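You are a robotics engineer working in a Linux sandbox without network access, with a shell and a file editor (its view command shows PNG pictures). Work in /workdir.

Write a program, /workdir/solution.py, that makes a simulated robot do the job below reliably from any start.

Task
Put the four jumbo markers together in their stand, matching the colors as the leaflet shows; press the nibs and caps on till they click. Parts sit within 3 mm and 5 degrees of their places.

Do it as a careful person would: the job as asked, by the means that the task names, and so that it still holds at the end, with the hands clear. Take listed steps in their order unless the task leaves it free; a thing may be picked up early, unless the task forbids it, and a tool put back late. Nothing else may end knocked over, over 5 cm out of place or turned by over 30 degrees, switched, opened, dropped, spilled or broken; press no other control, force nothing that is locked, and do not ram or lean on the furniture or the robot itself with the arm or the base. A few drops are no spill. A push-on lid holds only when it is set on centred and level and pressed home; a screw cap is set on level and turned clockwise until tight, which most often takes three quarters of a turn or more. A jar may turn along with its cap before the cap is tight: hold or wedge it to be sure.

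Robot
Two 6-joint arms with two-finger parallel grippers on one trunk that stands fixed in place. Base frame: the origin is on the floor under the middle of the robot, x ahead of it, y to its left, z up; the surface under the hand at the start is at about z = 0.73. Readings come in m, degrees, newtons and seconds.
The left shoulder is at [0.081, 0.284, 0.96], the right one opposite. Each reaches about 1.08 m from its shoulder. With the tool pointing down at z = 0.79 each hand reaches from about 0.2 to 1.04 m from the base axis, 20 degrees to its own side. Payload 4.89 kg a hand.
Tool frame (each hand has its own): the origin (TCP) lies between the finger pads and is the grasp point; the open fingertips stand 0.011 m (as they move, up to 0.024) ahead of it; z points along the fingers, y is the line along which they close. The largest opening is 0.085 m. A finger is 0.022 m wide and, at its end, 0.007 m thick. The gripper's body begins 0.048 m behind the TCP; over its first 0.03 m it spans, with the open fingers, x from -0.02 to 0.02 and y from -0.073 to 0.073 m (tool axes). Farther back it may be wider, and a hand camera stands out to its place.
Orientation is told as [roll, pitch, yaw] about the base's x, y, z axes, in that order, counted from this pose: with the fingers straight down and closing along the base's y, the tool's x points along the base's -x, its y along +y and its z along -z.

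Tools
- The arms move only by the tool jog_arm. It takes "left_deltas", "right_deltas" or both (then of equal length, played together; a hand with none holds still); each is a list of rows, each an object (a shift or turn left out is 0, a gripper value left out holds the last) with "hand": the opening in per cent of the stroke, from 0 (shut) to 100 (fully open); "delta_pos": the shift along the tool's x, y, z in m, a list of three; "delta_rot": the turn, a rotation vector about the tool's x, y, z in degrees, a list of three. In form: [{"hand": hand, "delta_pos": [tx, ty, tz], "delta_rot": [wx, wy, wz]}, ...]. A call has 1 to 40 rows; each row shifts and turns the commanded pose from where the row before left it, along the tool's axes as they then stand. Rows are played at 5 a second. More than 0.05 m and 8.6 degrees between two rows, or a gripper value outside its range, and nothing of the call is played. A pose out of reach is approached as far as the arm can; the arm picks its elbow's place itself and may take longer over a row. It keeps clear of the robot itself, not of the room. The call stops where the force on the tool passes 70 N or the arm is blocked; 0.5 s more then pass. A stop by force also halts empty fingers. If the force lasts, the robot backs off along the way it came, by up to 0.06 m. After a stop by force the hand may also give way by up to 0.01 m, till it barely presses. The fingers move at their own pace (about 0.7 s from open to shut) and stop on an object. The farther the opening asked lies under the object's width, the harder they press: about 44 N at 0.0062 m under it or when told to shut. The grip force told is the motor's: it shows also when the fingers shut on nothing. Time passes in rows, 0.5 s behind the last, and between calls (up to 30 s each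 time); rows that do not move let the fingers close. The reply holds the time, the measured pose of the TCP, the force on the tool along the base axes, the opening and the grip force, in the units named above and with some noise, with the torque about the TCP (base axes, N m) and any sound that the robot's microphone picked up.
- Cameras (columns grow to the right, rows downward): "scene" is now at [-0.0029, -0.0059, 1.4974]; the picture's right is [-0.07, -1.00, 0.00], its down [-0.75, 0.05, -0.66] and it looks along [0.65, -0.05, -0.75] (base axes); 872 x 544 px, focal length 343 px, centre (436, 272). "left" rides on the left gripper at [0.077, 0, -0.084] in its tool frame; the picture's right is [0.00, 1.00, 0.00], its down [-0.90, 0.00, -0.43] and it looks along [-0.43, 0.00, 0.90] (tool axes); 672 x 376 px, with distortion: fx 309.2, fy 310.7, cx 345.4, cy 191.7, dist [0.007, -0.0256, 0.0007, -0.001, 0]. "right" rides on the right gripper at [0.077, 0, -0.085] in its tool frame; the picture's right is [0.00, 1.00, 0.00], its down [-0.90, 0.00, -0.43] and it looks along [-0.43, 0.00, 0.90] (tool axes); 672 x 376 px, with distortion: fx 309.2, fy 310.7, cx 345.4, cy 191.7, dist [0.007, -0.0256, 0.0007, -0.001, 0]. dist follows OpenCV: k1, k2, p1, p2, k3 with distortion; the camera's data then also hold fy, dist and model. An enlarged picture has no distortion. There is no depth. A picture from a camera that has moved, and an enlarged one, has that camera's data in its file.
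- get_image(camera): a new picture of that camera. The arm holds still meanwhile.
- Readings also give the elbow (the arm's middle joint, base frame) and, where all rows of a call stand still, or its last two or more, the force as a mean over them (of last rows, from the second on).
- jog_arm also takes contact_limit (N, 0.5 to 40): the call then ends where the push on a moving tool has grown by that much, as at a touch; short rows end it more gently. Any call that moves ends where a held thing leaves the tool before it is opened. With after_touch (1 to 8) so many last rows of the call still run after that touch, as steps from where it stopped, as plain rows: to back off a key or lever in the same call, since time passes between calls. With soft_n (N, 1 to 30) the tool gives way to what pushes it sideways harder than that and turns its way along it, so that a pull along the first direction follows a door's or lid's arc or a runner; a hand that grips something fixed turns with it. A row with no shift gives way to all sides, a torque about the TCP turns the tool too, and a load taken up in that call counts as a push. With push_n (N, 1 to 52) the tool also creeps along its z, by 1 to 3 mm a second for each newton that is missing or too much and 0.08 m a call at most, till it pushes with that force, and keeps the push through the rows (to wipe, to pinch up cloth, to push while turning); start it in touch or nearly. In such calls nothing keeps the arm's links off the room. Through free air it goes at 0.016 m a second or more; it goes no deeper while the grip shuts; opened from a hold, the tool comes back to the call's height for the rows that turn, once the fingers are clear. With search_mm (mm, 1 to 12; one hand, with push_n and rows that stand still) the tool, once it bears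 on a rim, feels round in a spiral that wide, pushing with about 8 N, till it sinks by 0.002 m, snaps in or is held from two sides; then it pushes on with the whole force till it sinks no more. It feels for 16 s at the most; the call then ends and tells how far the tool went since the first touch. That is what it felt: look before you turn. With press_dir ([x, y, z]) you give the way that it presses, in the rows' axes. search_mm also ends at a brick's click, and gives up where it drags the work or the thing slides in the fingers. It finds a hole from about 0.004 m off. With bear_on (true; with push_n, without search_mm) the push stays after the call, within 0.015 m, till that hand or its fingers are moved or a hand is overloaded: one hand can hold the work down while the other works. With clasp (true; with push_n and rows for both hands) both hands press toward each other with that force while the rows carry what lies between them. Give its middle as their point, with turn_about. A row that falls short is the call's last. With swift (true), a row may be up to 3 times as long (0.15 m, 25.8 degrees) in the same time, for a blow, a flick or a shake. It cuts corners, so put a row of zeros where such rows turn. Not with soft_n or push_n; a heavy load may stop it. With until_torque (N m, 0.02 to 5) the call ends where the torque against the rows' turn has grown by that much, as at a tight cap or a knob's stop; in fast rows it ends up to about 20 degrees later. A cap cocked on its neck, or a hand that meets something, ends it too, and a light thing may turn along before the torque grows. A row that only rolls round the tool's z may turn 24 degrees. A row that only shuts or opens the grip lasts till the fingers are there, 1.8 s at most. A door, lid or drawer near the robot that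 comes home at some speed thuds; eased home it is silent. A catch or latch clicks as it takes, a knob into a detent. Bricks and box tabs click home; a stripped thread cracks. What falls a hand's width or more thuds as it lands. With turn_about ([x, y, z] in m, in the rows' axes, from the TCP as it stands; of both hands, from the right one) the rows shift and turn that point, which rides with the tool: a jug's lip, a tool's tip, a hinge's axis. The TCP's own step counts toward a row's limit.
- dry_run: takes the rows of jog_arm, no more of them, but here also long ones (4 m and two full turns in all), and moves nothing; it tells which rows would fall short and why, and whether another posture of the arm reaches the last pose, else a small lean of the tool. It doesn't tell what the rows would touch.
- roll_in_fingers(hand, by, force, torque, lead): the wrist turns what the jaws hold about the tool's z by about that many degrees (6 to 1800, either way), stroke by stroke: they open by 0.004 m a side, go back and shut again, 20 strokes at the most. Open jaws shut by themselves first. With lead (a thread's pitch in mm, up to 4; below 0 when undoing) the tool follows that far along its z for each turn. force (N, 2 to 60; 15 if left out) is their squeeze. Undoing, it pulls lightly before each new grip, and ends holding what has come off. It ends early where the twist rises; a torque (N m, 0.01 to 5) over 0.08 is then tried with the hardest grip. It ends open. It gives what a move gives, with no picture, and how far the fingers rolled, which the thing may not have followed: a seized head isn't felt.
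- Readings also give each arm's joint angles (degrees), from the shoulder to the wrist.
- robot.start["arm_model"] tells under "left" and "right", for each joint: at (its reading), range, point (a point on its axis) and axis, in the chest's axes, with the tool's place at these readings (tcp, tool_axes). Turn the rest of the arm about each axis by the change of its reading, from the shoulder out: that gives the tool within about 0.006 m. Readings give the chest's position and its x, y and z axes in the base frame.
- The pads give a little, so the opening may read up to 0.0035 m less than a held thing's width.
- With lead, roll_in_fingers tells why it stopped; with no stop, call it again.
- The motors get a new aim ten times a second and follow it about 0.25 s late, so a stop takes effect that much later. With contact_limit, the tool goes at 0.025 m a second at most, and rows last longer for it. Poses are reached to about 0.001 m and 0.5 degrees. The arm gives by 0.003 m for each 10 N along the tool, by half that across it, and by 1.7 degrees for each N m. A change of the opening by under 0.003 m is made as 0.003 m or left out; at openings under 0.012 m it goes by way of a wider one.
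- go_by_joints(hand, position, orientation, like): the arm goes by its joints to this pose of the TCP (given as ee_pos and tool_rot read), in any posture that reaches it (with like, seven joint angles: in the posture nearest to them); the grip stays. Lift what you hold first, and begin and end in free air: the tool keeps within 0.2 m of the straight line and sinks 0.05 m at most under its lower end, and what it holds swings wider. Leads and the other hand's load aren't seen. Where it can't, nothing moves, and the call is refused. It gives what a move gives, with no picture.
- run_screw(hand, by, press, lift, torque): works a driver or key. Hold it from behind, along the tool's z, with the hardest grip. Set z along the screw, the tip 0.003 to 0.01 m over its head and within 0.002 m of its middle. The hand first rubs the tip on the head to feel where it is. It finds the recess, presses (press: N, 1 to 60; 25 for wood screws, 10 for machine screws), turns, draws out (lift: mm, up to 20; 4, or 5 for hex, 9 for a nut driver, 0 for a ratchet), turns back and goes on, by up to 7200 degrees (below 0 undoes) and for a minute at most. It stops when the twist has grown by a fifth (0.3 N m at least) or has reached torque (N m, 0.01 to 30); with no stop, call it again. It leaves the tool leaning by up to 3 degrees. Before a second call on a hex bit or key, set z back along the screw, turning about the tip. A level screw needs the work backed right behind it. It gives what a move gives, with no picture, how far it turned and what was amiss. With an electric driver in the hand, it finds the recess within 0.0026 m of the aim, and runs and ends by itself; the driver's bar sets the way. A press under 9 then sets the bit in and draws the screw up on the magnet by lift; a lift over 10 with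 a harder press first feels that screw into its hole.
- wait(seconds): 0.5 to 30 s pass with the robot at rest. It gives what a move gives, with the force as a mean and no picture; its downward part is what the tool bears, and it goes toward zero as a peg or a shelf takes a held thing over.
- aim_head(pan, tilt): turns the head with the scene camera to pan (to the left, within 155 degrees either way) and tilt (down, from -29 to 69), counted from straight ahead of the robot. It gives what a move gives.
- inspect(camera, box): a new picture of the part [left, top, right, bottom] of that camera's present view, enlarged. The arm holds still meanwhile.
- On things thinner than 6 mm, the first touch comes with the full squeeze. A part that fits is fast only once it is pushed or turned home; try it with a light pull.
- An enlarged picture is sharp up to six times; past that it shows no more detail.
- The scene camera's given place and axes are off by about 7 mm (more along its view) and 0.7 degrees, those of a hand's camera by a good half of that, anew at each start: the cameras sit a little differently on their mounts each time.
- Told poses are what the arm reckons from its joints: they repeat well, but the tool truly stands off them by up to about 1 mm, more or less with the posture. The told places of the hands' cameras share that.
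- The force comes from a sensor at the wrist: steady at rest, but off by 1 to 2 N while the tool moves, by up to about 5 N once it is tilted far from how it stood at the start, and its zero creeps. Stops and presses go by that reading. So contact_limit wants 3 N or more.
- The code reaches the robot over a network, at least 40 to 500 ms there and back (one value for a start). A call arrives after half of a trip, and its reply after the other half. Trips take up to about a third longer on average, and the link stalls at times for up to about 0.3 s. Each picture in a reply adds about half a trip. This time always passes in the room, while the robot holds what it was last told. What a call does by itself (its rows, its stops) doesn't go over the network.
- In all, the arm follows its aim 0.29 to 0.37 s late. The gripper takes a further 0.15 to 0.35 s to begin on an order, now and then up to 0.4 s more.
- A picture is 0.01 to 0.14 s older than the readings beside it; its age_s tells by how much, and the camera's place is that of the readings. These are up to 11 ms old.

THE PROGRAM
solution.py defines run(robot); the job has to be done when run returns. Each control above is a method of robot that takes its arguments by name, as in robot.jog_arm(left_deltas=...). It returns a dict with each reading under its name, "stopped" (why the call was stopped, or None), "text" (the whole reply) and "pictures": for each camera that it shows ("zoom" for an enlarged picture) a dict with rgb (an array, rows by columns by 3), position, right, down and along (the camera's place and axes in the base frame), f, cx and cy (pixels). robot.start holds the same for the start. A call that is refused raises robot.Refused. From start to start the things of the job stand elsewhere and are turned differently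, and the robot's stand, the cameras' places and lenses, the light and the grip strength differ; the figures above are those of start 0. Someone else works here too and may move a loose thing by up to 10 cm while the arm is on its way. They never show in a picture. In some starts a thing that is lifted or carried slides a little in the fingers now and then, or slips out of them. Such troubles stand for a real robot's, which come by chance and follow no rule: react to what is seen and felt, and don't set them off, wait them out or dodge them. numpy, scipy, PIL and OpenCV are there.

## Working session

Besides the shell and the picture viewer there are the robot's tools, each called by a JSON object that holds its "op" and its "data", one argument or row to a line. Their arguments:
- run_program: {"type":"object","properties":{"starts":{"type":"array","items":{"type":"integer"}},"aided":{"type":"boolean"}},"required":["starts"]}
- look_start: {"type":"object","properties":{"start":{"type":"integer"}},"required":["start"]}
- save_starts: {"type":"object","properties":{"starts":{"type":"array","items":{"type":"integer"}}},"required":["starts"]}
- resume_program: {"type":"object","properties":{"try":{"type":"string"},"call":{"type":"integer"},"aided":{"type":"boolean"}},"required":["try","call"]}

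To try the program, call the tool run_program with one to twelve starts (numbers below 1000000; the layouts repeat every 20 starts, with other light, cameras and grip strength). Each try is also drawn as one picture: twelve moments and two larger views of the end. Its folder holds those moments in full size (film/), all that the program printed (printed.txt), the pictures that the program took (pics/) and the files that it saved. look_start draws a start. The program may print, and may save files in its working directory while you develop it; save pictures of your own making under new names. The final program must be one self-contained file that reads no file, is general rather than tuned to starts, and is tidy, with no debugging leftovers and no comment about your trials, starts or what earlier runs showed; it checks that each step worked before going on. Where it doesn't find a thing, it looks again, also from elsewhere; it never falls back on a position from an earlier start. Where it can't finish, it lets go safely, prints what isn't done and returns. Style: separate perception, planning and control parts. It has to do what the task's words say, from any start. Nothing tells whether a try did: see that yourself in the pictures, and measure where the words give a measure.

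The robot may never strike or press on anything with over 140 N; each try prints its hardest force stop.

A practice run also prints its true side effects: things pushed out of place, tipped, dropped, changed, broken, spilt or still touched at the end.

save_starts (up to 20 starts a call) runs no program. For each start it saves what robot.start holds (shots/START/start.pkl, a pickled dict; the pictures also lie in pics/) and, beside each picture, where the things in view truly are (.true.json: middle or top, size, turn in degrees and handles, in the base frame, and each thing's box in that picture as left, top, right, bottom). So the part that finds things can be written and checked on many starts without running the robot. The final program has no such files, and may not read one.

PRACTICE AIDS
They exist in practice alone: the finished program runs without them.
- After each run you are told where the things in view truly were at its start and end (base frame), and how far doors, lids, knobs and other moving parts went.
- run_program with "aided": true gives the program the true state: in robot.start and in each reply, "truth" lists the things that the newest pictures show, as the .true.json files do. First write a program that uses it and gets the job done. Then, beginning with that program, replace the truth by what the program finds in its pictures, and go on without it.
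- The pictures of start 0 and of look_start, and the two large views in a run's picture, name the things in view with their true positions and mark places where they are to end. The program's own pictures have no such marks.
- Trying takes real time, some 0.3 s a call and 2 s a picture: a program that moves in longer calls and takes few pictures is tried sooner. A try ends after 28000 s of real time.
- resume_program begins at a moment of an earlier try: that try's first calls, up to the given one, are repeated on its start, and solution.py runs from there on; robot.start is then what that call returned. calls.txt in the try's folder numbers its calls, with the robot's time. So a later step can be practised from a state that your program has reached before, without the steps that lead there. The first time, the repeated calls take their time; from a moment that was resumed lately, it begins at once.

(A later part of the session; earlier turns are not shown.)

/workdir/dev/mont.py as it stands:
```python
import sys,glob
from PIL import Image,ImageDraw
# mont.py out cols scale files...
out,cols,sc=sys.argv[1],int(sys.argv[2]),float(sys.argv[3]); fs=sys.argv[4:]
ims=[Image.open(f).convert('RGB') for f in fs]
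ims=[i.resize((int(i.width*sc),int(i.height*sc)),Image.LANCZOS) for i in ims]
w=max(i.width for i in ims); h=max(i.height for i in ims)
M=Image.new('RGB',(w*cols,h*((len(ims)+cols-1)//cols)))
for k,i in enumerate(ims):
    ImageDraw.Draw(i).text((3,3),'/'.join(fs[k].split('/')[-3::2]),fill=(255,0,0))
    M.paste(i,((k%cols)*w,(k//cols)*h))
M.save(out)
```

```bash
        load.held, share = pose_in_hand(high, arm.tool, colour, kind, load.held)
        if share < 0.45:
            raise Setback("it can't be made out in the fingers")
        views = [high.without([(kind.pieces, load.held.moved_by(arm.tool))])]
        arm.move(tool_for(load.held, Pose(marker.at(top) + 0.015 * UP, UP), yaw), step=0.02)
        views.append(arm.look(marker.at(top), 0.18).without([(kind.pieces, load.held.moved_by(arm.tool))]))
        marker, share = marker_pose(views, colour, step, marker)
        if share < 0.45:
            raise Setback("its marker can't be made out")
        board.markers[colour] = marker
        return yaw

    def insert(self, kind, colour, step):
        """Bring the held part down into or onto its marker, and let go of it there."""
        arm, board = self.arm, self.board
        for nudge in NUDGES:
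            yaw = self.line_up(kind, colour, step)
            mouth = board.markers[colour].at(kind.mouth) + turn("z", yaw) @ (*nudge, 0) * MM

            def sunk():
                return mouth[2] - arm.load.held.moved_by(arm.tool).foot[2]

            arm.settle(tool_for(arm.load.held, Pose(mouth + (marker_top(step) - kind.mouth + 3 * MM) * UP, UP), yaw))
            rest, depth = arm.force, kind.mouth - kind.seat - kind.release
            arm.feed(4.5 * MM - sunk(), TOUCH, rest)
            if -3 * MM < sunk() < 3 * MM:
                arm.ease(rest)
                arm.feel_round()
            if sunk() >= 3 * MM:
                arm.feed(depth - sunk() + (0 if kind.release else 1.5 * MM), HOLD_PUSH if kind.clicks else LIGHT_PUSH, rest)
            arm.ease(rest)
            if sunk() >= max(3 * MM, depth - 0.015):
                board.done[colour] = step + 1
                arm.open(2 * kind.radius + PLAYS[1])
                arm.shift((max(kind.length - kind.grip, 0.02) + 0.03) * UP)
                return
            arm.shift((sunk() + marker_top(step) - kind.mouth + 0.02) * UP, 5 * MM)
        raise Setback("it catches on its marker")

    def inspect_marker(self, name, colour):
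        """How far the part stands proud of its seat, or None if it isn't on its marker."""
        board, step = self.board, STEPS.index(name)
        middle = marker_top(step + 1) / 2
        ways = [sight_line(board.yaw + 180 + aside, elevation) for elevation in (35, 45) for aside in (0, 25, -25)]
        self.arm.open(0.05)
        view = self.view_from(board.markers[colour].at(middle), ways, 0.2, 0.08 + 3 * middle, [colour])
        board.markers[colour], proud = seating([view], colour, name, board.markers[colour])
        board.done[colour] = step + (proud is not None)
        return proud

    def press_home(self, name, colour, proud):
        """Press on the part from above: on a nib's shoulder with the neck between the fingertips, else on its top."""
        arm, board, kind = self.arm, self.board, KINDS[name]
        width, height = (2 * NECK_RADIUS, NECK[0]) if name == "nib" else (0.0, kind.length)
        point, opening = board.markers[colour].at(kind.seat + proud + height), width and width + 6 * MM
        arm.open(opening)
        goal = arm.travel((Frame(point + UP * (tip_reach(width) + 0.04), tool_axes(yaw))
                           for yaw in press_yaws(arm.hand, point, opening, colour, board)), Obstacles(board))
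        arm.settle(goal.shifted(-0.012 * UP))
        rest = arm.force
        arm.lower(goal.shifted(-0.038 * UP))
        if width:
            arm.shut()
        arm.feed(max(proud, 0) + 7 * MM, TOP_PUSH if kind.clicks else LIGHT_PUSH, rest)
        arm.ease(rest)
        if width:
            arm.open(opening)
        arm.shift(0.045 * UP)

    def finish(self):
        """Leave the hands empty and clear of the table."""
        if self.arm:
            if self.arm.load:
                self.let_go()
            with contextlib.suppress(Setback):
                self.park(self.arm)


def run(robot):
    job = Job(robot)
    try:
        job.work()
    except Setback as setback:
        print(f"Stopped: {setback}")
    finally:
        job.finish()
    undone = job.undone()
    print(f"Not done: {', '.join(undone)}." if undone else "All four markers are put together.")
EOF
sed -i 's/^import copy$/import collections\nimport contextlib\nimport copy/' src/a_head.py
python - <<'EOF'
s=open('/workdir/src/f_job.py').read()
s=s.replace('''        if arm.width < 0.04:
            arm.travel([arm.tool], Obstacles(board))
''','')
open('/workdir/src/f_job.py','w').write(s)
EOF
cat > dev/z_debug.py <<'EOF'


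# ---------------- dev wrapper (not part of the final program)
import time as _time, pickle as _pickle, traceback as _tb
np.set_printoptions(precision=1, suppress=True, linewidth=200)
_D = dict(job=None, n=0, calls=0, truth={}, views={}, depth=0, tag='')
def _log(*a):
    t = _D['job'].link.readings['t'] if _D['job'] else 0
    with open('log.txt', 'a') as f: print(f"{t:6.1f} #{_D['calls']:<4}", *a, file=f)
_NAMES = dict(barrel='jumbo barrel', core='ink core', nib='jumbo nib', cap='jumbo cap')
def _true(name, colour):
    return _D['truth'].get(f'{colour} {_NAMES[name]}')
def _err(name, colour, pose):
    t = _true(name, colour)
    return '' if t is None or t['call'] < _D['calls'] - 1 else f"err {(pose.at(KINDS[name].length / 2) - t['centre']) * 1000} tilt {t['tilt']}"
def _b(p): return _D['job'].board.frame.to_local(p) * 1000
def _ps(pose): return f"{_b(pose.foot)} az {azimuth(pose.axis):.0f} lean {angle_between(pose.axis, UP):.1f}"
def _wrap(owner, name, after=None, before=None):
    old = getattr(owner, name) if owner else globals()[name]
    def new(*a, **k):
        if before: before(*a, **k)
        r = old(*a, **k)
        if after: after(r, *a, **k)
        return r
    setattr(owner, name, new) if owner else globals().__setitem__(name, new)
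def _called(r, link, control, **k):
    _D['calls'] += 1
    t = r.get('truth')
    if t is not None and r.get('pictures'):
        for x in (t['things'] if isinstance(t, dict) else t): _D['truth'][x['name']] = dict(x, call=_D['calls'])
    extra = [l[:150] for l in r['text'].split('\n') if not l.startswith(('left', 'right', 'chest', 'head', 't:', 'truth'))]
    if control == 'dry_run':
        if 'short' in r['text']: _log('  dry', r['text'][:200])
    elif control == 'jog_arm':
        h = 'left' if 'left_deltas' in k else 'right'
        if _D['depth'] or r['stopped'] or extra:
            a = _D['job'].arms[h]
            _log('   ', h[0], _b(a.tool.origin) if _D['job'].board else '', tool_angles(a.tool.axes), 'F', a.force, 'w %.1f' % (a.width * 1000), [x[:6] for x in k if 'deltas' not in x], (r['stopped'] or '')[:70].replace('the force on the tool changed', 'touch'), [e for e in extra if not e.startswith('stopped')])
_wrap(Link, 'call', _called)
def _looked(v, arm, target, width):
    v.n = _D['calls']; _D['views'][v.n] = dict(camera=(v.camera.origin, v.camera.axes), tool=(arm.tool.origin, arm.tool.axes), width=arm.width, hand=arm.hand)
_wrap(Arm, 'look', _looked)
def _draw(tag, views, models):
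    for v in views:
        im = np.clip(v.rgb, 0, 255) / 255; im = (im ** 0.7 * 255).astype(np.uint8).copy()
        im[cv2.morphologyEx(v.hidden.astype(np.uint8), cv2.MORPH_GRADIENT, np.ones((2, 2))) > 0] = (255, 128, 0)
        for pieces, pose in models:
            p, n = colour_edges(v, pieces, pose)
            for u in v.project(p)[::2]: cv2.circle(im, tuple(np.round(u * 16).astype(int)), 10, (255, 255, 255), -1, cv2.LINE_AA, 4)
        cv2.putText(im, f'{v.n} {tag}', (5, 20), 0, 0.6, (255, 255, 0), 2)
        cv2.imwrite(f'o_{v.n:04d}_{tag.split()[0]}.jpg', im[..., ::-1], [1, 85])
def _deep(d):
    def f(*a, **k): _D['depth'] += d
    return f
for _n in ('feed', 'ease', 'feel_round'):
    _wrap(Arm, _n, _deep(-1), lambda arm, *a, _n=_n: (_log('  ' + _n, *[np.round(x, 4) for x in a]), _deep(1)()))
_wrap(Job, '__init__', lambda r, job, robot: _D.update(job=job))
_wrap(Job, 'find_board', lambda r, job: _log('board', job.board.frame.origin * 1000, job.board.yaw))
_wrap(None, 'calibrate', lambda r, s, *a: _log('cal', [len(o) for _, _, o in s], r[0].origin * 1000, r[1].origin * 1000, 'res %.2f' % (r[2] * 1000)))
def _noted(seen, job, view):
    _log(' seen', view.n, '; '.join(f"{c[0]}{n[:2]} {p.share:.2f}" for (n, c), p in seen.items()))
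    for (n, c), p in seen.items():
        t = _true(n, c)
        if t and np.linalg.norm(p.pose.at(KINDS[n].length / 2) - t['centre']) > 0.005: _log('   !! wrong', n, c, _ps(p.pose), _err(n, c, p.pose))
    _draw('seen', [view], [(KINDS[n].pieces, p.pose) for (n, c), p in seen.items()])
_wrap(Job, 'note_parts', _noted)
def _oriented(p, views, part, board):
    k = KINDS[p.name]
    hol = [(v.n, e, np.round(hollowness(v, q), 2).tolist()) for v in views for e, q in (('foot', p.pose), ('head', p.pose.flipped(k.length))) if angle_between(v.camera.origin - q.foot, -q.axis) < 75] if p.name == 'cap' else ''
    _log(' orient', p.colour, p.name, _ps(p.pose), '%.2f' % p.share, _err(p.name, p.colour, p.pose), hol); _draw('orient', views, [(k.pieces, p.pose)])
    _D.setdefault('orient', []).append(([v.n for v in views], p.name, p.colour, p.pose.foot, p.pose.axis))
_wrap(None, 'orient', _oriented)
def _refined(p, views, part, board):
    if len(views) == 1:
        _log(' refine', views[0].n, _ps(p.pose), 'moved', (p.pose.at(KINDS[p.name].grip) - part.pose.at(KINDS[p.name].grip)) * 1000, '%.2f' % p.share, _err(p.name, p.colour, p.pose)); _draw('ready', views, [(KINDS[p.name].pieces, p.pose)])
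_wrap(None, 'refine', _refined)
_wrap(Job, 'pick', lambda r, job, p, g: _log(' picked w %.1f g %.0f' % (job.arm.width * 1000, job.arm.reading('grasp_force'))), lambda job, p, g: _log(' pick', job.arm.hand, f'w {g.width*1000:.0f} play {g.play*1000:.0f} h {g.height*1000:.0f} yaw {g.yaw:.0f} tilt {g.tilt:.0f} roll {g.roll}'))
def _inhand(r, view, tool, colour, kind, held):
    name = [n for n in KINDS if KINDS[n] is kind][0]; w = r[0].moved_by(tool); o = held.moved_by(tool)
    _log(' held', view.n, 'foot change', (w.foot - o.foot) * 1000, 'axis', np.degrees(w.axis - o.axis), '%.2f' % r[1], _err(name, colour, w)); _draw('held', [view], [(kind.pieces, w)])
_wrap(None, 'pose_in_hand', _inhand)
def _marked(r, views, colour, step, exp):
    m = KINDS[STEPS[step]].mouth
    _log(' target', views[-1].n, _b(r[0].at(m)), 'change', (r[0].at(m) - exp.at(m)) * 1000, 'lean', np.degrees(r[0].axis[:2]), '%.2f' % r[1]); _draw('target', views, [(marker_pieces(step), r[0])])
_wrap(None, 'marker_pose', _marked)
def _seated(r, views, colour, name, exp):
    k = KINDS[name]; t = _true(name, colour)
    _log(' seating', views[0].n, _b(r[0].foot), 'lean', np.degrees(r[0].axis[:2]), 'proud', None if r[1] is None else round(r[1] * 1000, 2), 'true', t and (round((t['centre'][2] - k.length / 2 - k.seat - 0.777) * 1000, 1), t['tilt']))
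    _draw('seating', views, [(marker_pieces(STEPS.index(name) + 1), Pose(r[0].at(r[1] or 0), r[0].axis))])
_wrap(None, 'seating', _seated)
_wrap(Job, 'assemble', None, lambda job, n, c, a: (_D.update(depth=0), _log('==', c, n, a)))
_wrap(Job, 'lay_down', lambda r, job: _log(' laid down'))
_wrap(Job, 'press_home', None, lambda job, *a: _log(' top press'))
_wrap(Setback, '__init__', None, lambda s, *a: _log('SETBACK', *a))
_run = run
def run(robot):
    t0 = _time.process_time()
    try: _run(robot)
    except Exception: print(_tb.format_exc()[-1200:]); raise
    finally:
        _log('end cpu %.0f' % (_time.process_time() - t0))
        j = _D['job']
        _pickle.dump(dict(views=_D['views'], orient=_D.get('orient'), board=j.board and (j.board.frame.origin, j.board.frame.axes, j.board.slots)), open('dbg.pkl', 'wb'))
EOF
cat > dev/mk.sh <<'EOF'
#!/bin/bash
# mk.sh [extra files]: solution.py = src + extras
cd /workdir && cat src/*.py "$@" > solution.py && python -c "import ast;ast.parse(open('solution.py').read())" && wc -l solution.py
EOF
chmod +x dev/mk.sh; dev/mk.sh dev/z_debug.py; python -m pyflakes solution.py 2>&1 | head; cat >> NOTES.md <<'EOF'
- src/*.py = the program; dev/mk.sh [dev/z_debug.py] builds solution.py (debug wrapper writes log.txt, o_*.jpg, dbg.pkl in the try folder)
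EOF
```

```text
1587 solution.py
python3.13: No module named pyflakes
```

{"op": "run_program", "data": {
  "starts": [201],
  "aided": true
}}

```text
start 201: the program ran to its end; ended at 2311 s after 1555 calls; force stops 0; side effects: none; picture: runs/012_start201/film.png
truly, at the start (base frame, m): pink jumbo barrel middle [0.585, 0.128, 0.789], turned -90.0 degrees; pink ink core middle [0.585, -0.474, 0.791], turned -90.0 degrees; yellow jumbo barrel middle [0.585, 0.016, 0.789], turned -90.0 degrees; yellow ink core middle [0.585, -0.306, 0.791], turned -90.0 degrees; green jumbo barrel middle [0.585, 0.184, 0.789], turned -90.0 degrees; green ink core middle [0.585, -0.418, 0.791], turned -90.0 degrees; blue jumbo barrel middle [0.585, 0.072, 0.789], turned -90.0 degrees; blue ink core middle [0.585, -0.362, 0.791], turned -90.0 degrees; pink jumbo nib middle [0.494, 0.12, 0.757], turned -29.0 degrees; pink jumbo cap middle [0.385, -0.187, 0.757], turned -83.0 degrees; yellow jumbo nib middle [0.377, -0.022, 0.757], turned -77.0 degrees; yellow jumbo cap middle [0.55, -0.564, 0.74], turned 138.0 degrees; green jumbo nib middle [0.539, 0.224, 0.757], turned 123.0 degrees; green jumbo cap middle [0.619, -0.55, 0.74], turned 145.0 degrees; blue jumbo nib middle [0.628, 0.207, 0.757], turned 109.0 degrees; blue jumbo cap middle [0.457, -0.555, 0.74], turned 118.0 degrees
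truly, at the end (base frame, m): pink jumbo barrel middle [0.516, -0.061, 0.794], turned -130.0 degrees; yellow jumbo barrel middle [0.515, -0.117, 0.794], turned -53.0 degrees; yellow ink core middle [0.515, -0.117, 0.804], turned -92.0 degrees; green jumbo barrel middle [0.516, -0.172, 0.794], turned -135.0 degrees; blue jumbo barrel middle [0.416, -0.226, 0.757], turned -85.0 degrees; blue ink core middle [0.585, -0.362, 0.791], turned -90.0 degrees; pink jumbo nib middle [0.515, -0.062, 0.855], turned 170.0 degrees; pink jumbo cap middle [0.515, -0.062, 0.872], turned 170.0 degrees; yellow jumbo nib middle [0.379, -0.021, 0.757], turned 13.0 degrees; yellow jumbo cap middle [0.55, -0.564, 0.74], turned 138.0 degrees; green jumbo nib middle [0.516, -0.172, 0.854], turned -171.0 degrees; green jumbo cap middle [0.517, -0.172, 0.872], turned -179.0 degrees; blue jumbo nib middle [0.63, 0.207, 0.757], turned 20.0 degrees; blue jumbo cap middle [0.457, -0.555, 0.74], turned 118.0 degrees
pink barrel: it is nowhere to be seen
yellow barrel: it isn't on its marker
green barrel: it isn't on its marker
blue barrel: it is nowhere to be seen
pink barrel: it is nowhere to be seen
blue barrel: it is nowhere to be seen
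pink barrel: it isn't on its marker
blue barrel: the arm has no free way there
blue barrel: it is nowhere to be seen
blue barrel: it is nowhere to be seen
blue barrel: it isn't on its marker
yellow nib: the arm has no free way there
yellow nib: the arm has no free way there
yellow nib: the arm has no free way there
yellow nib: the arm has no free way there
yellow nib: the arm has no free way there
yellow nib: the arm has no free way there
green cap: it hasn't gone home
green cap: it hasn't gone home
green cap: it hasn't gone home
green cap: it hasn't gone home
green cap: it hasn't gone home
green cap: it hasn't gone home
Not done: blue barrel, blue core, yellow nib, blue nib, yellow cap, green cap, blue cap.
```

```bash
cd /workdir; wc -l runs/012_start201/log.txt; head -90 runs/012_start201/log.txt | cut -c1-210
```

```text
968 runs/012_start201/log.txt
   5.7 #3    board [ 524.  -146.5  777. ] -1.3803540734444368
  20.9 #14   SETBACK the arm has no free way there
  24.9 #17   cal [4, 4, 4, 4] [ 76.3  -0.8 -84.5] [ 514.6 -145.   777.8] res 0.08
  29.6 #21    seen 21 pca 0.98; pni 0.92; yni 1.00; yca 1.00; gni 0.95; gca 0.94; bni 0.91; bca 0.97
  29.6 #21      !! wrong cap yellow [ 81.1 150.  -29.9] az -165 lean 0.1 err [ 45.8 569.   24.8] tilt 90
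  29.6 #21      !! wrong cap green [ 80.7 337.7 -30. ] az -174 lean 0.0 err [-23.5 742.6  24.8] tilt 90
  29.6 #21      !! wrong cap blue [ 81.  212.8 -29.9] az 75 lean 0.1 err [138.7 622.8  24.8] tilt 90
  45.5 #32   SETBACK the arm has no free way there
  49.5 #35   cal [4, 4, 4, 4] [ 70.8   1.3 -77.1] [ 514.7 -144.5  777.6] res 0.06
  54.1 #39    seen 39 pco 0.97; pca 1.00; yca 0.92; yco 0.93; gco 1.00; gca 0.92; bca 1.00; bco 0.93
  54.1 #39   == pink barrel 0
  57.9 #43    seen 43 pco 0.97; pca 0.98; yca 0.94; yco 0.90; gco 1.00; gca 0.90; bca 1.00; bco 0.97
  62.4 #47    seen 47 pca 1.00; pco 0.37; yca 0.98; yni 0.93; bca 1.00
  62.4 #47      !! wrong core pink [-46.8 207.3 -30.1] az -17 lean 0.3 err [-116.9  536.2    0.7] tilt 0
  70.2 #53    seen 53 pca 0.98; pni 0.88; yni 1.00; yca 1.00; gni 0.98; gca 0.94; bca 0.97; bni 0.86
  70.2 #53      !! wrong cap yellow [ 81.1 150.4 -29.9] az -142 lean 0.2 err [ 45.8 569.3  24.8] tilt 90
  70.2 #53      !! wrong cap green [ 81.  338.1 -30. ] az 157 lean 0.1 err [-23.2 743.   24.8] tilt 90
  70.2 #53      !! wrong cap blue [ 81.1 213.2 -30. ] az 83 lean 0.1 err [138.8 623.1  24.8] tilt 90
  75.1 #57    seen 57 pca 1.00; pni 0.94; yni 0.89; gni 0.82
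  83.1 #63    seen 63 pco 0.96; yca 1.00; yco 1.00; gca 1.00; gco 0.91; bco 0.94
  87.7 #67    seen 67 yca 1.00; gca 0.89; bca 1.00
  93.1 #71    seen 71 yca 0.93; yco 1.00; gco 0.97; gca 0.89; bca 1.00; bco 0.97
  98.5 #75    seen 75 pco 1.00; yca 0.89; gco 1.00; gca 0.94; bca 0.95
 106.8 #81    seen 81 pca 0.86; yba 0.97; gni 0.97; bni 0.98; bca 1.00
 106.8 #81      !! wrong cap pink [ 67.2 266.2   3.8] az -84 lean 178.1 err [197.  307.5   7.6] tilt 90
 106.8 #81      !! wrong nib green [ 68.  329.2  18. ] az 70 lean 178.9 err [ 43.9 -39.5  14.8] tilt 90
 106.8 #81      !! wrong cap blue [ 67.4 203.6 -29.8] az 177 lean 0.2 err [125.1 613.5  24.9] tilt 90
 111.6 #85    seen 85 pni 0.94; gni 0.88; bni 0.94
 117.2 #89    seen 89 pni 0.86; pco 0.84; yco 0.97; yca 0.88; gni 0.94; gba 0.81; bni 0.93; bca 0.94
 117.2 #89      !! wrong core pink [ 70.3 274.4 -30. ] az -72 lean 0.2 err [  0.1 603.1   0.8] tilt 0
 117.2 #89      !! wrong cap yellow [ 71.1 167.5 -30.1] az -35 lean 0.5 err [ 35.9 586.3  24.7] tilt 90
 117.2 #89      !! wrong cap blue [ 70.8 230.4 -30. ] az -51 lean 0.0 err [128.5 640.4  24.8] tilt 90
 122.7 #93    seen 93 pni 0.99; gni 0.92; gba 0.92; bni 0.98
 122.7 #93   SETBACK it is nowhere to be seen
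 126.3 #94   == yellow barrel 0
 126.3 #94    pick left w 20 play 14 h 70 yaw -0 tilt 0 roll 0.0
 131.6 #98    refine 98 [ 70.4 160.7 -31.2] az 153 lean 0.3 moved [-0.4 -0.2 -1. ] 0.86 err [-0.1 -0.2  0. ] tilt 0
 143.5 #104   picked w 20.0 g 43
 145.8 #107   held 107 foot change [39.5 -0.5 13.9] axis [-31.8   0.2  -9.6] 0.94 err [15.4 -0.4  6.3] tilt 1
 148.6 #109   target 109 [-0.3 27.9  0.4] change [-0.3 -0.1  0.4] lean [0.3 0. ] 0.67
 153.4 #112    feed 0.0072 4.5 [ 0.6  1.7 -3.5]
 154.9 #113      l [ 6.  27.7 84.2] [ -0.1 -34.    0.3] F [ 0.6  1.6 -3.4] w 20.0 []  []
 157.0 #114      l [ 6.1 27.7 76.9] [ -0.1 -34.    0.3] F [ 0.2  1.6 -3.2] w 20.0 ['contac']  []
 157.0 #114    feed 0.022 8 [ 0.6  1.7 -3.5]
 158.5 #115      l [ 6.1 27.7 76.9] [ -0.1 -34.    0.3] F [ 0.2  1.2 -3.1] w 20.0 []  []
 162.0 #116      l [ 5.2 27.7 56.3] [  0.1 -34.    0.1] F [-2.2  2.1 -0.1] w 20.0 ['contac']  []
 163.4 #117      l [ 5.6 27.7 54.3] [  0.1 -33.9   0. ] F [-1.4  1.2 -0.4] w 20.0 []  []
 163.4 #117    ease [ 0.6  1.7 -3.5]
 164.9 #118      l [ 5.6 27.7 54.2] [  0.1 -33.9   0. ] F [-1.4  1.3 -0.6] w 20.0 []  []
 166.4 #119      l [ 5.4 27.8 54.3] [  0.1 -33.7   0.1] F [-0.1  1.4 -2.4] w 20.0 []  []
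 174.6 #125   seating 125 [-0.3 28.3  0.4] lean [-0.2  0.1] proud None true (-37.5, 90)
 174.6 #125  SETBACK it isn't on its marker
 177.9 #126  == green barrel 0
 177.9 #126   pick left w 20 play 14 h 70 yaw -0 tilt 0 roll 0.0
 182.5 #130   refine 130 [ 70.4 328.9 -31.4] az 162 lean 0.2 moved [-0.2 -0.2 -1.2] 0.73 err [-0.  -0.1 -0.1] tilt 0
 194.6 #136   picked w 20.0 g 43
 199.3 #139   held 139 foot change [39.6 -0.4 14.2] axis [-32.    0.2  -9.8] 0.93 err [15.7 -0.5  6.7] tilt 0
 202.0 #141   target 141 [  0.1 -28.2   0.2] change [ 0.1 -0.2  0.2] lean [-0.  0.] 0.63
 206.8 #144    feed 0.0073 4.5 [ 0.6  1.4 -3.1]
 208.3 #145      l [  5.5 -28.1  83.1] [  0.3 -34.1   0.4] F [ 0.6  1.3 -3.1] w 20.0 []  []
 210.4 #146      l [  5.7 -28.2  76. ] [  0.3 -34.1   0.4] F [ 0.6  1.3 -3.3] w 20.0 ['contac']  []
 210.4 #146    feed 0.0222 8 [ 0.6  1.4 -3.1]
 211.9 #147      l [  5.7 -28.2  76.1] [  0.3 -34.1   0.4] F [ 0.5  1.3 -3.2] w 20.0 []  []
 215.6 #148      l [  5.  -28.2  55.2] [  0.3 -34.5   0.4] F [-1.7  1.6 -0.1] w 20.0 ['contac']  []
 217.1 #149      l [  5.3 -28.6  54.1] [  0.3 -34.5   0.4] F [-1.8  1.8  0.2] w 20.0 []  []
 217.1 #149    ease [ 0.6  1.4 -3.1]
 218.6 #150      l [  5.3 -28.6  54. ] [  0.3 -34.5   0.4] F [-2.   1.8 -0.2] w 20.0 []  []
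 220.1 #151      l [  5.2 -27.5  54.1] [  0.3 -34.3   0.4] F [-0.5  1.1 -2.1] w 20.0 []  []
 228.2 #157   seating 157 [ -0.  -28.1   0.1] lean [-0.5  0. ] proud None true (-37.5, 90)
 228.2 #157  SETBACK it isn't on its marker
 231.5 #158  == blue barrel 0
 236.3 #162   seen 162 pca 0.94; pni 0.95; yni 0.98; yco 0.58; yca 0.58; gni 1.00; gba 0.92; bni 0.95
 236.3 #162     !! wrong core yellow [-48.   61.8 -29.8] az -22 lean 0.4 err [-118.   222.6    1. ] tilt 0
 236.3 #162     !! wrong cap yellow [113.7 495.6 -37. ] az -72 lean 90.0 err [ 83.9 898.4   0.7] tilt 90
 241.4 #166   seen 166 pca 1.00; pni 0.94; yba 0.99; yca 0.76; gba 0.98; gni 0.93
 241.4 #166     !! wrong cap yellow [-139.1  134.7    4.1] az -60 lean 178.2 err [-174.1  553.3   24.9] tilt 90
 241.4 #166     !! wrong nib green [ 45.7 361.2 -37.2] az 124 lean 89.4 err [  5.9  11.  -16.2] tilt 90
 249.3 #172   seen 172 pco 1.00; pca 0.95; yca 0.94; yco 0.93; gca 0.96; gco 0.97; gba 0.92; bca 1.00; bco 0.96
 254.2 #176   seen 176 pca 1.00; pco 0.44; yca 0.98; yba 0.89; yni 0.91; gba 0.97; bca 1.00
 254.2 #176     !! wrong core pink [-46.  208.  -30.1] az -21 lean 0.2 err [-116.1  536.9    0.7] tilt 0
 262.6 #182   seen 182 pca 0.88; gni 0.97; bni 0.95; bca 1.00
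 262.6 #182     !! wrong cap pink [ 67.3 267.2 -30. ] az 82 lean 0.0 err [195.1 309.1   7.7] tilt 90
 262.6 #182     !! wrong cap blue [ 67.  204.  -29.9] az -179 lean 0.1 err [124.7 613.9  24.9] tilt 90
 267.2 #186   seen 186 pni 0.88; gni 0.88; bni 0.85
 272.6 #190   seen 190 pni 0.89; pco 0.68; yco 0.97; gni 0.95; bni 0.97; bca 0.91; bco 0.51
 272.6 #190     !! wrong core pink [ 69.5 273.6 -29.9] az -20 lean 0.4 err [ -0.4 602.5   0.8] tilt 0
 272.6 #190     !! wrong cap blue [ 71.2 230.9 -30. ] az -19 lean 0.1 err [129.  640.9  24.7] tilt 90
 272.6 #190     !! wrong core blue [193.6 -91.1  41.1] az -119 lean 179.8 err [123.1 125.6 -16.2] tilt 0
 278.1 #194   seen 194 pni 0.99; gni 0.95; bni 0.94
 286.0 #200   seen 200 pco 0.95; yca 1.00; yco 1.00; gca 1.00; gco 0.94; bco 1.00
```

```bash
cd /workdir/runs/012_start201 && python ../../dev/mont.py /tmp/m.png 2 1.0 o_0021_seen.jpg o_0098_ready.jpg o_0107_held.jpg o_0109_target.jpg o_0125_seating.jpg o_0047_seen.jpg
```

```text
(no output)
```

View /tmp/m.png

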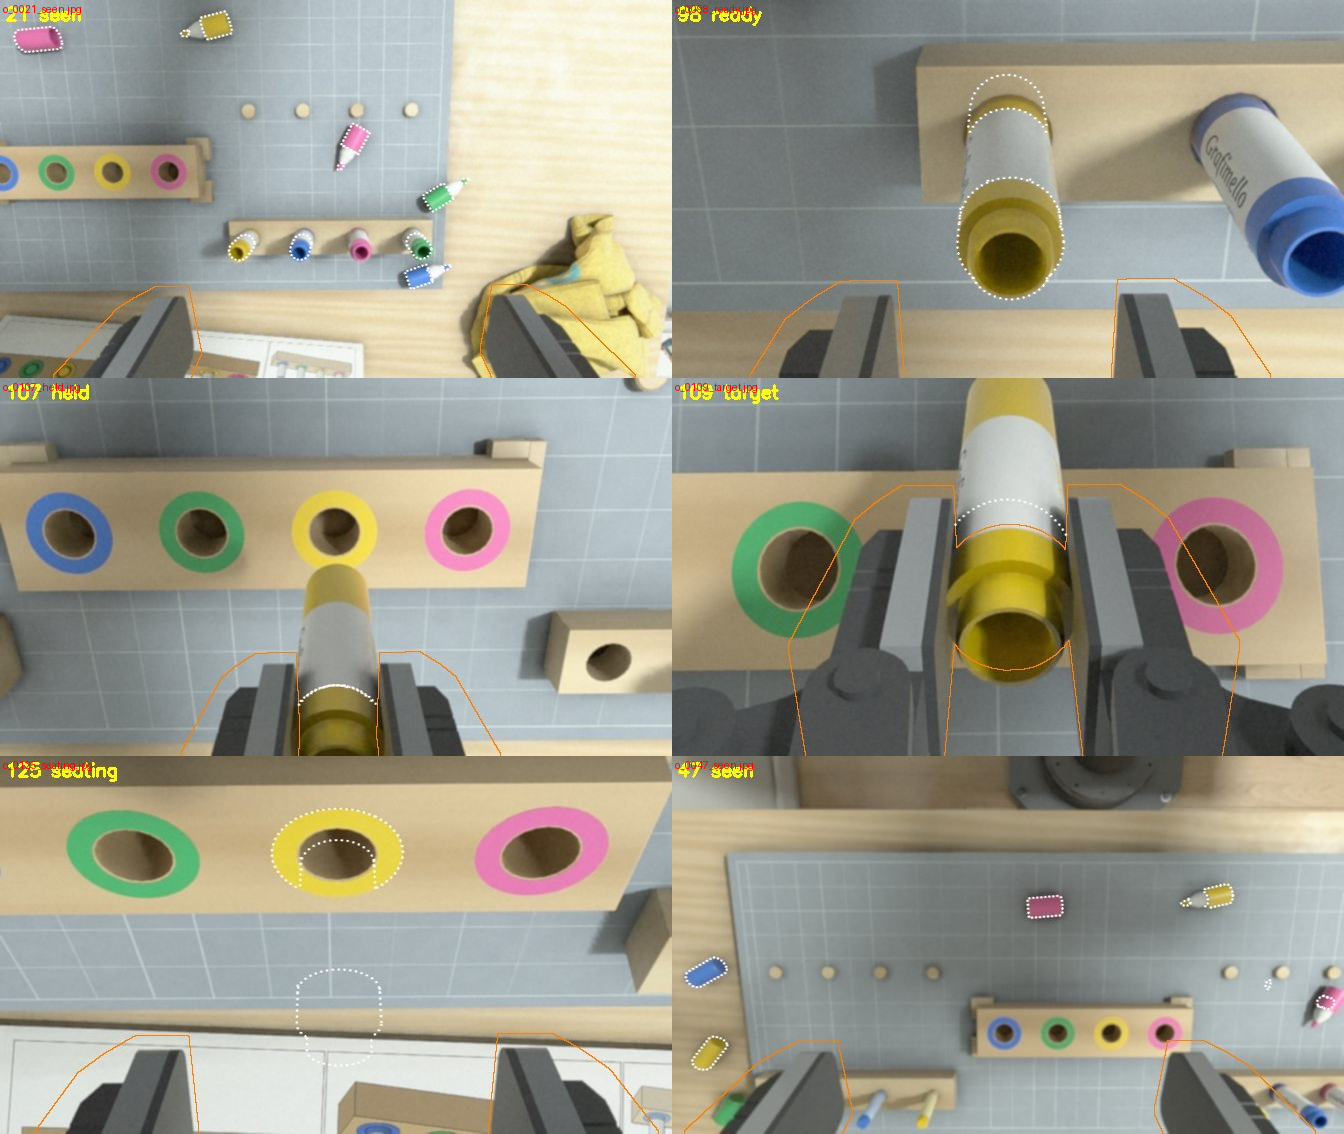

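```bash
cd /workdir && grep -v "seen \|!! wrong" runs/012_start201/log.txt | awk '$1>300' | grep -v "^ *[0-9.]* #[0-9]* *[lr] \[\|  ease\|  feed" | cut -c1-200 | head -190
```

```text
 301.6 #212  SETBACK it is nowhere to be seen
 305.3 #213  == pink barrel 1
 311.7 #217   seating 217 [ 0.2 83.9  0.1] lean [-0.2 -0.1] proud None true (-5.5, 0)
 383.7 #271  SETBACK it is nowhere to be seen
 387.2 #272  == yellow barrel 1
 397.5 #279   orient yellow barrel [-129.    23.9  -20.1] az -0 lean 90.0 0.83 err [ 0.2 -0.3  0.7] tilt 90 
 397.5 #279   pick left w 20 play 14 h 70 yaw 0 tilt -28 roll 0.0
 402.9 #283   refine 283 [-128.5   23.4  -21. ] az -0 lean 90.3 moved [ 0.5 -0.6 -1.2] 0.81 err [ 0.6 -0.9 -0.4] tilt 90
 415.0 #289   picked w 19.6 g 43
 418.9 #292   held 292 foot change [-0.8  0.  -0.4] axis [ 1.9 -0.2 -0. ] 0.85 err [ 1.  -0.4  2. ] tilt 0
 421.1 #294   target 294 [ 0.  28.2  0.4] change [ 0.4 -0.1  0. ] lean [-0.2  0.1] 0.98
 452.3 #314   seating 314 [-0.9 27.7  0.3] lean [-0.4  0.2] proud -1.08 true (-0.5, 0)
 452.3 #314  == green barrel 1
 466.8 #323   orient green barrel [-117.6  -22.6  -19.8] az 1 lean 90.3 0.74 err [ 0.6 -0.2  0.7] tilt 90 
 466.8 #323   pick right w 20 play 14 h 40 yaw 0 tilt 0 roll 0
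 471.8 #327   refine 327 [-117.9  -22.4  -18.2] az 0 lean 91.8 moved [-0.4  0.1 -0.3] 0.98 err [ 0.2 -0.1  1.2] tilt 90
 483.3 #333   picked w 19.2 g 43
 497.9 #341   laid down
 504.8 #346    dry right hand would fall short: row 12 (row 12: the arm would meet the robot's body; short by 0.014 m and 0.0 degrees; no clear posture reaches the last pose from here; it does with th
 504.8 #347    dry right hand would fall short: row 12 (row 12: the arm would meet the robot's body; short by 0.007 m and 3.0 degrees; no clear posture reaches the last pose from here; it does with th
 504.8 #348    dry right hand would fall short: row 12 (row 12: the arm would meet the robot's body; short by 0.014 m and 0.0 degrees; no clear posture reaches the last pose from here; it does with th
 504.8 #349    dry right hand would fall short: row 13 (row 13: the arm would meet the robot's body; short by 0.007 m and 7.0 degrees; no clear posture reaches the last pose from here; it does with th
 504.8 #350    dry right hand would fall short: row 13 (row 13: the arm would meet the robot's body; short by 0.013 m and 7.0 degrees; no clear posture reaches the last pose from here; it does with th
 504.8 #351    dry right hand would fall short: row 14 (row 14: the arm would meet the robot's body; short by 0.023 m and 7.0 degrees; no clear posture reaches the last pose from here; it does with th
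 509.8 #354   orient green barrel [-167.6 -220.6  -20.7] az -1 lean 90.1 0.77 err [ 0.5 -0.6  0. ] tilt 90 
 509.8 #354   pick right w 20 play 14 h 70 yaw 0 tilt -45 roll 0.0
 516.0 #358   refine 358 [-167.2 -220.7  -21.2] az -1 lean 90.2 moved [ 0.3  0.2 -0.7] 0.81 err [ 0.8 -0.6 -0.6] tilt 90
 527.8 #364   picked w 19.2 g 43
 531.9 #367   held 367 foot change [-0.3 -0.9 -0.2] axis [ 0.9  0.5 -0. ] 0.92 err [ 1.  -0.1  1.7] tilt 1
 534.1 #369   target 369 [  0.6 -28.5  -1. ] change [ 0.6 -0.4 -1.1] lean [-0.8 -0.2] 1.00
 561.8 #387   seating 387 [  0.4 -28.3  -0.8] lean [-0.5 -0.1] proud -1.08 true (-0.5, 0)
 561.8 #387  == blue barrel 1
 565.2 #391   seating 391 [  0.  -84.2  -0. ] lean [-0.2 -0. ] proud None true (-5.5, 0)
 633.7 #445  SETBACK it is nowhere to be seen
 637.2 #446  == pink barrel 2
 643.0 #450   seating 450 [-0.7 84.2  0. ] lean [-0.5  0.1] proud None true (-5.5, 0)
 652.3 #458   pick left w 20 play 14 h 70 yaw -0 tilt 0 roll 0.0
 658.2 #462   refine 462 [ 70.5 273.3 -31.5] az -163 lean 0.5 moved [-0.8  0.1 -1.4] 0.64 err [-0.2  0.1 -0.2] tilt 0
 670.1 #468   picked w 20.0 g 43
 672.6 #471   held 471 foot change [39.9 -0.4 13.4] axis [-31.7   0.2  -9.6] 0.92 err [16.2 -0.4  5.2] tilt 0
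 675.4 #473   target 473 [-0.5 83.7  0.4] change [ 0.2 -0.5  0.4] lean [-0.1  0.1] 0.66
 700.2 #488   seating 488 [-0.4 84.3  0.5] lean [-0.4 -0. ] proud None true (-37.5, 90)
 700.2 #488  SETBACK it isn't on its marker
 703.4 #489  == blue barrel 2
 703.4 #489   pick left w 20 play 14 h 70 yaw -0 tilt 0 roll 0.0
 707.4 #493   refine 493 [ 70.4 217.5 -31.3] az -147 lean 0.3 moved [-0.5  0.5 -1.1] 0.75 err [-0.1  0.3 -0. ] tilt 0
 719.1 #499   picked w 20.0 g 43
 719.1 #499  SETBACK the arm has no free way there
 722.2 #500  SETBACK the arm has no free way there
 722.2 #500  == pink barrel 3
 726.5 #504   seating 504 [-0.2 84.   0.5] lean [-0.5 -0. ] proud None true (-37.5, 90)
 748.6 #519   orient pink barrel [-124.3   84.9  -20.2] az -1 lean 89.9 0.82 err [0.9 0.4 0.6] tilt 90 
 748.6 #519   pick left w 20 play 14 h 40 yaw 0 tilt 0 roll 0
 753.4 #523   refine 523 [-124.6   84.8  -18.5] az -1 lean 91.5 moved [-0.3 -0.2 -0.2] 0.91 err [0.6 0.2 1.2] tilt 90
 765.3 #529   picked w 19.6 g 42
 781.0 #537   laid down
 792.8 #544   orient pink barrel [-167.5  225.4  -20.6] az -0 lean 89.8 0.86 err [0.8 0.1 0.2] tilt 90 
 792.8 #544   pick left w 20 play 14 h 70 yaw 0 tilt -45 roll 0.0
 798.8 #548   refine 548 [-167.4  225.5  -21.3] az -1 lean 89.9 moved [ 0.1 -0.1 -0.8] 0.80 err [ 0.9  0.1 -0.5] tilt 90
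 807.6 #552   picked w 19.6 g 43
 811.5 #555   held 555 foot change [-0.5 -0.4 -0.6] axis [ 1.   0.3 -0. ] 0.92 err [0.5 0.5 1.8] tilt 1
 813.7 #557   target 557 [ 0.4 84.3 -0.1] change [ 0.6  0.3 -0.6] lean [-0.6 -0. ] 1.00
 846.1 #578   seating 578 [-0.  84.4 -0.1] lean [-0.6  0. ] proud -1.51 true (-0.5, 0)
 846.1 #578  == blue barrel 3
 849.9 #582   seating 582 [ -0.2 -84.   -0. ] lean [-0.3  0. ] proud None true (-5.5, 0)
 918.0 #636  SETBACK it is nowhere to be seen
 921.6 #637  == blue barrel 4
 927.4 #641   seating 641 [  0.1 -84.2  -0.1] lean [-0.1 -0.1] proud None true (-5.5, 0)
 994.8 #695  SETBACK it is nowhere to be seen
 998.2 #696  == blue barrel 5
1004.6 #700   seating 700 [ -0.1 -84.1  -0. ] lean [-0.4  0.1] proud None true (-5.5, 0)
1014.5 #708   pick left w 20 play 14 h 70 yaw -0 tilt 0 roll 0.0
1020.1 #712   refine 712 [ 70.6 217.5 -31.4] az -147 lean 0.5 moved [ 0.3  0.4 -1.1] 0.74 err [ 0.   0.2 -0.1] tilt 0
1031.8 #718   picked w 19.6 g 43
1036.2 #721   held 721 foot change [39.3 -0.5 13.5] axis [-31.5   0.3  -9.6] 0.90 err [16.1 -0.2  6.1] tilt 0
1039.0 #723   target 723 [  0.1 -84.2   0.2] change [ 0.2 -0.2  0.2] lean [-0.3 -0. ] 0.65
1062.1 #737   seating 737 [  0.3 -83.9   0.3] lean [-0.4  0. ] proud None true (-37.5, 90)
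1062.1 #737  SETBACK it isn't on its marker
1065.3 #738  == pink core 0
1069.2 #740   pick right w 10 play 14 h 80 yaw -0 tilt 0 roll 0.0
1074.5 #744   refine 744 [  69.7 -329.   -29.3] az -14 lean 0.1 moved [-0.7 -0.8  0.7] 1.00 err [-0.7 -0.1  1.4] tilt 0
1086.5 #750   picked w 10.4 g 43
1091.0 #753   held 753 foot change [ 0.7 -0.  -0.5] axis [-0.5 -0.1 -0. ] 0.94 err [-1.  -0.4  1.3] tilt 0
1093.3 #755   target 755 [-0.7 84.  60.9] change [-0.  -0.4  1. ] lean [-0.3  0.2] 0.81
1116.8 #767   seating 767 [-0.7 84.1  0.8] lean [0.2 0.2] proud -1.13 true (0.0, 0)
1116.8 #767  == yellow core 0
1116.8 #767   pick right w 10 play 14 h 80 yaw -0 tilt 0 roll 0.0
1121.6 #771   refine 771 [  69.5 -161.3  -29.4] az 30 lean 0.2 moved [-0.4 -0.7  0.5] 1.00 err [-0.9 -0.3  1.3] tilt 0
1130.5 #775   picked w 10.4 g 43
1133.2 #778   held 778 foot change [ 0.7 -0.2 -0.3] axis [-0.5  0.2 -0. ] 0.89 err [-1.2  0.1  1.1] tilt 0
1135.4 #780   target 780 [ 0.3 27.1 60.8] change [ 1.6 -0.7  0.5] lean [ 0.1 -0.5] 0.85
1160.5 #793   seating 793 [-0.7 27.8  0.4] lean [ 0.7 -0.4] proud -1.29 true (0.0, 0)
1160.5 #793  == green core 0
1160.5 #793   pick right w 10 play 14 h 80 yaw -0 tilt 0 roll 0.0
1165.5 #797   refine 797 [  69.8 -273.1  -29.4] az 38 lean 0.1 moved [-0.7 -0.2  0.6] 1.00 err [-0.6 -0.2  1.4] tilt 0
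1174.2 #801   picked w 10.4 g 43
1177.9 #804   held 804 foot change [ 0.7  0.  -0.5] axis [-0.6 -0.1 -0. ] 0.96 err [-0.9 -0.4  1.3] tilt 0
1180.1 #806   target 806 [  0.4 -27.4  59.7] change [0.5 0.9 0.6] lean [-0.1  0.7] 0.77
1205.2 #819   seating 819 [  0.4 -27.8  -0.1] lean [0.9 0.7] proud -0.45 true (0.0, 0)
1205.2 #819  == pink nib 0
1221.1 #828   orient pink nib [-41.5 278.  -20.6] az -29 lean 90.2 0.97 err [-0.6 -0.5  0.1] tilt 90 
1221.1 #828   pick left w 20 play 14 h 12 yaw 0 tilt -45 roll 0.0
1226.6 #832   refine 832 [-41.4 277.9 -20.1] az -29 lean 90.3 moved [ 0.  -0.2  0.4] 1.00 err [-0.7 -0.8  0.5] tilt 90
1237.0 #837   picked w 19.6 g 43
1241.2 #840   held 840 foot change [-0.2 -0.  -0.3] axis [ 1.6  0.3 -0. ] 0.95 err [-0.9  0.2  0.4] tilt 1
1243.5 #842   target 842 [ 0.4 84.8 59.4] change [ 0.9  0.5 -1.3] lean [-1.3  1.4] 0.71
1300.9 #880   seating 880 [ 0.2 84.  -0.1] lean [ 1.4 -0.5] proud 0.47 true (1.0, 0)
1300.9 #880   top press
1409.4 #954   seating 954 [-0.2 84.   0.3] lean [ 1.7 -0.6] proud 0.08 true (1.0, 0)
1409.4 #954  == yellow nib 0
1411.5 #955  SETBACK the arm has no free way there
1414.4 #956  == green nib 0
1424.4 #963   orient green nib [ 38.5 349.4 -20.6] az 124 lean 90.1 0.91 err [-0.9 -0.7  0.1] tilt 90 
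1424.4 #963   pick left w 20 play 14 h 12 yaw 0 tilt -45 roll 0.0
1430.1 #967   refine 967 [ 38.7 349.2 -19.8] az 124 lean 89.8 moved [ 0.1 -0.2  0.9] 0.99 err [-0.8 -0.9  1.1] tilt 90
1442.1 #973   picked w 19.6 g 43
1448.9 #976   held 976 foot change [-0.5 -0.1  0.1] axis [ 1.8  0.1 -0. ] 0.97 err [-0.6  0.5  0.6] tilt 1
1451.1 #978   target 978 [  0.9 -27.   59.8] change [-0.4  0.1 -0.1] lean [-0.6  1.1] 0.78
1482.9 #999   seating 999 [ -0.  -27.9   0.3] lean [ 1.5 -0.1] proud -1.05 true (-0.0, 0)
1482.9 #999  == yellow nib 1
1485.0 #1000 SETBACK the arm has no free way there
1487.8 #1001 == yellow nib 2
1488.9 #1002 SETBACK the arm has no free way there
1491.8 #1003 == yellow nib 3
1493.1 #1004 SETBACK the arm has no free way there
1496.0 #1005 == yellow nib 4
1497.0 #1006 SETBACK the arm has no free way there
1500.0 #1007 == yellow nib 5
1501.1 #1008 SETBACK the arm has no free way there
1504.0 #1009 == pink cap 0
1516.3 #1018  orient pink cap [-130.2  -25.3  -20.3] az -84 lean 89.9 0.93 err [-0.8 -0.2  0.5] tilt 90 [(1015, 'head', [0.20000000298023224, 0.23999999463558197]), (1018, 'foot', [0.6399999856948853,
1516.3 #1018  pick right w 20 play 14 h 18 yaw 0 tilt -45 roll 0.0
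1522.3 #1022  refine 1022 [-130.   -25.3  -20.1] az -84 lean 90.0 moved [0.2 0.  0.2] 1.00 err [-0.7 -0.2  0.7] tilt 90
1531.2 #1026  picked w 19.6 g 43
1536.1 #1029  held 1029 foot change [0.7 0.2 0.1] axis [-0.4 -0.2  0. ] 0.90 err [-0.3  0.1  1. ] tilt 1
1538.4 #1031  target 1031 [ 1.7 83.1 83.1] change [-0.5 -0.  -0.1] lean [ 1.1 -0.2] 0.83
1569.0 #1051  seating 1051 [-0.2 83.7  0.1] lean [ 1.4 -0.5] proud 2.27 true (3.0, 0)
1569.0 #1051 == green cap 0
1580.9 #1058  orient green cap [ 118.1 -415.2  -37.3] az 145 lean 90.3 0.89 err [-0.2 -0.5  0.4] tilt 90 [(1055, 'head', [0.25999999046325684, 0.14000000059604645]), (1058, 'foot', [0.9200000166893005
1580.9 #1058  pick right w 20 play 14 h 18 yaw 0 tilt -35 roll 0.0
1586.3 #1062  refine 1062 [ 119.  -414.2  -37.7] az 145 lean 90.1 moved [ 0.8  1.  -0.3] 0.64 err [0.6 0.5 0.1] tilt 90
1598.3 #1068  picked w 20.0 g 42
1604.4 #1071  held 1071 foot change [-0.1 -0.1  0.4] axis [ 0.6 -0.4 -0. ] 0.92 err [-0.  -0.4  0.2] tilt 1
1606.6 #1073  target 1073 [  1.6 -28.7  82.3] change [-0.6 -0.6 -1. ] lean [0.6 0. ] 0.97
1640.4 #1095  seating 1095 [  0.2 -28.   -0.3] lean [ 2.  -0.1] proud 2.72 true (3.0, 0)
1640.4 #1095  top press
1745.8 #1167  seating 1167 [  0.1 -27.9  -0.2] lean [2.1 0.3] proud 2.58 true (3.0, 0)
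1745.8 #1167 SETBACK it hasn't gone home
1749.0 #1168 == green cap 1
1751.8 #1172  seating 1172 [ -0.1 -28.1  -0.1] lean [2.  0.3] proud 2.58 true (3.0, 0)
1751.8 #1172  top press
1858.0 #1244  seating 1244 [  0.1 -28.1  -0. ] lean [2.  0.6] proud 2.51 true (3.0, 0)
1858.0 #1244 SETBACK it hasn't gone home
1861.3 #1245 == green cap 2
1864.1 #1249  seating 1249 [  0.2 -28.2   0. ] lean [2.  0.6] proud 2.52 true (3.0, 0)
1864.1 #1249  top press
1969.0 #1321  seating 1321 [  0.  -27.9   0. ] lean [2.  0.7] proud 2.56 true (3.0, 0)
1969.0 #1321 SETBACK it hasn't gone home
1972.2 #1322 == green cap 3
1975.1 #1326  seating 1326 [ -0.1 -28.1   0. ] lean [1.9 0.6] proud 2.55 true (3.0, 0)
1975.1 #1326  top press
2080.0 #1398  seating 1398 [ -0.2 -28.   -0. ] lean [1.9 0.6] proud 2.47 true (3.0, 0)
2080.0 #1398 SETBACK it hasn't gone home
2083.3 #1399 == green cap 4
2086.1 #1403  seating 1403 [ -0.1 -28.1   0.1] lean [2.  0.7] proud 2.55 true (3.0, 0)
2086.1 #1403  top press
2192.0 #1475  seating 1475 [ -0.3 -28.1   0.1] lean [2.  0.7] proud 2.56 true (3.0, 0)
2192.0 #1475 SETBACK it hasn't gone home
2195.3 #1476 == green cap 5
2198.0 #1480  seating 1480 [  0.1 -28.    0.2] lean [1.9 0.6] proud 2.45 true (3.0, 0)
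2198.0 #1480  top press
2303.7 #1552  seating 1552 [ -0.  -28.2   0.2] lean [1.9 0.7] proud 2.53 true (3.0, 0)
2303.7 #1552 SETBACK it hasn't gone home
2310.5 #1555 end cpu 67
```

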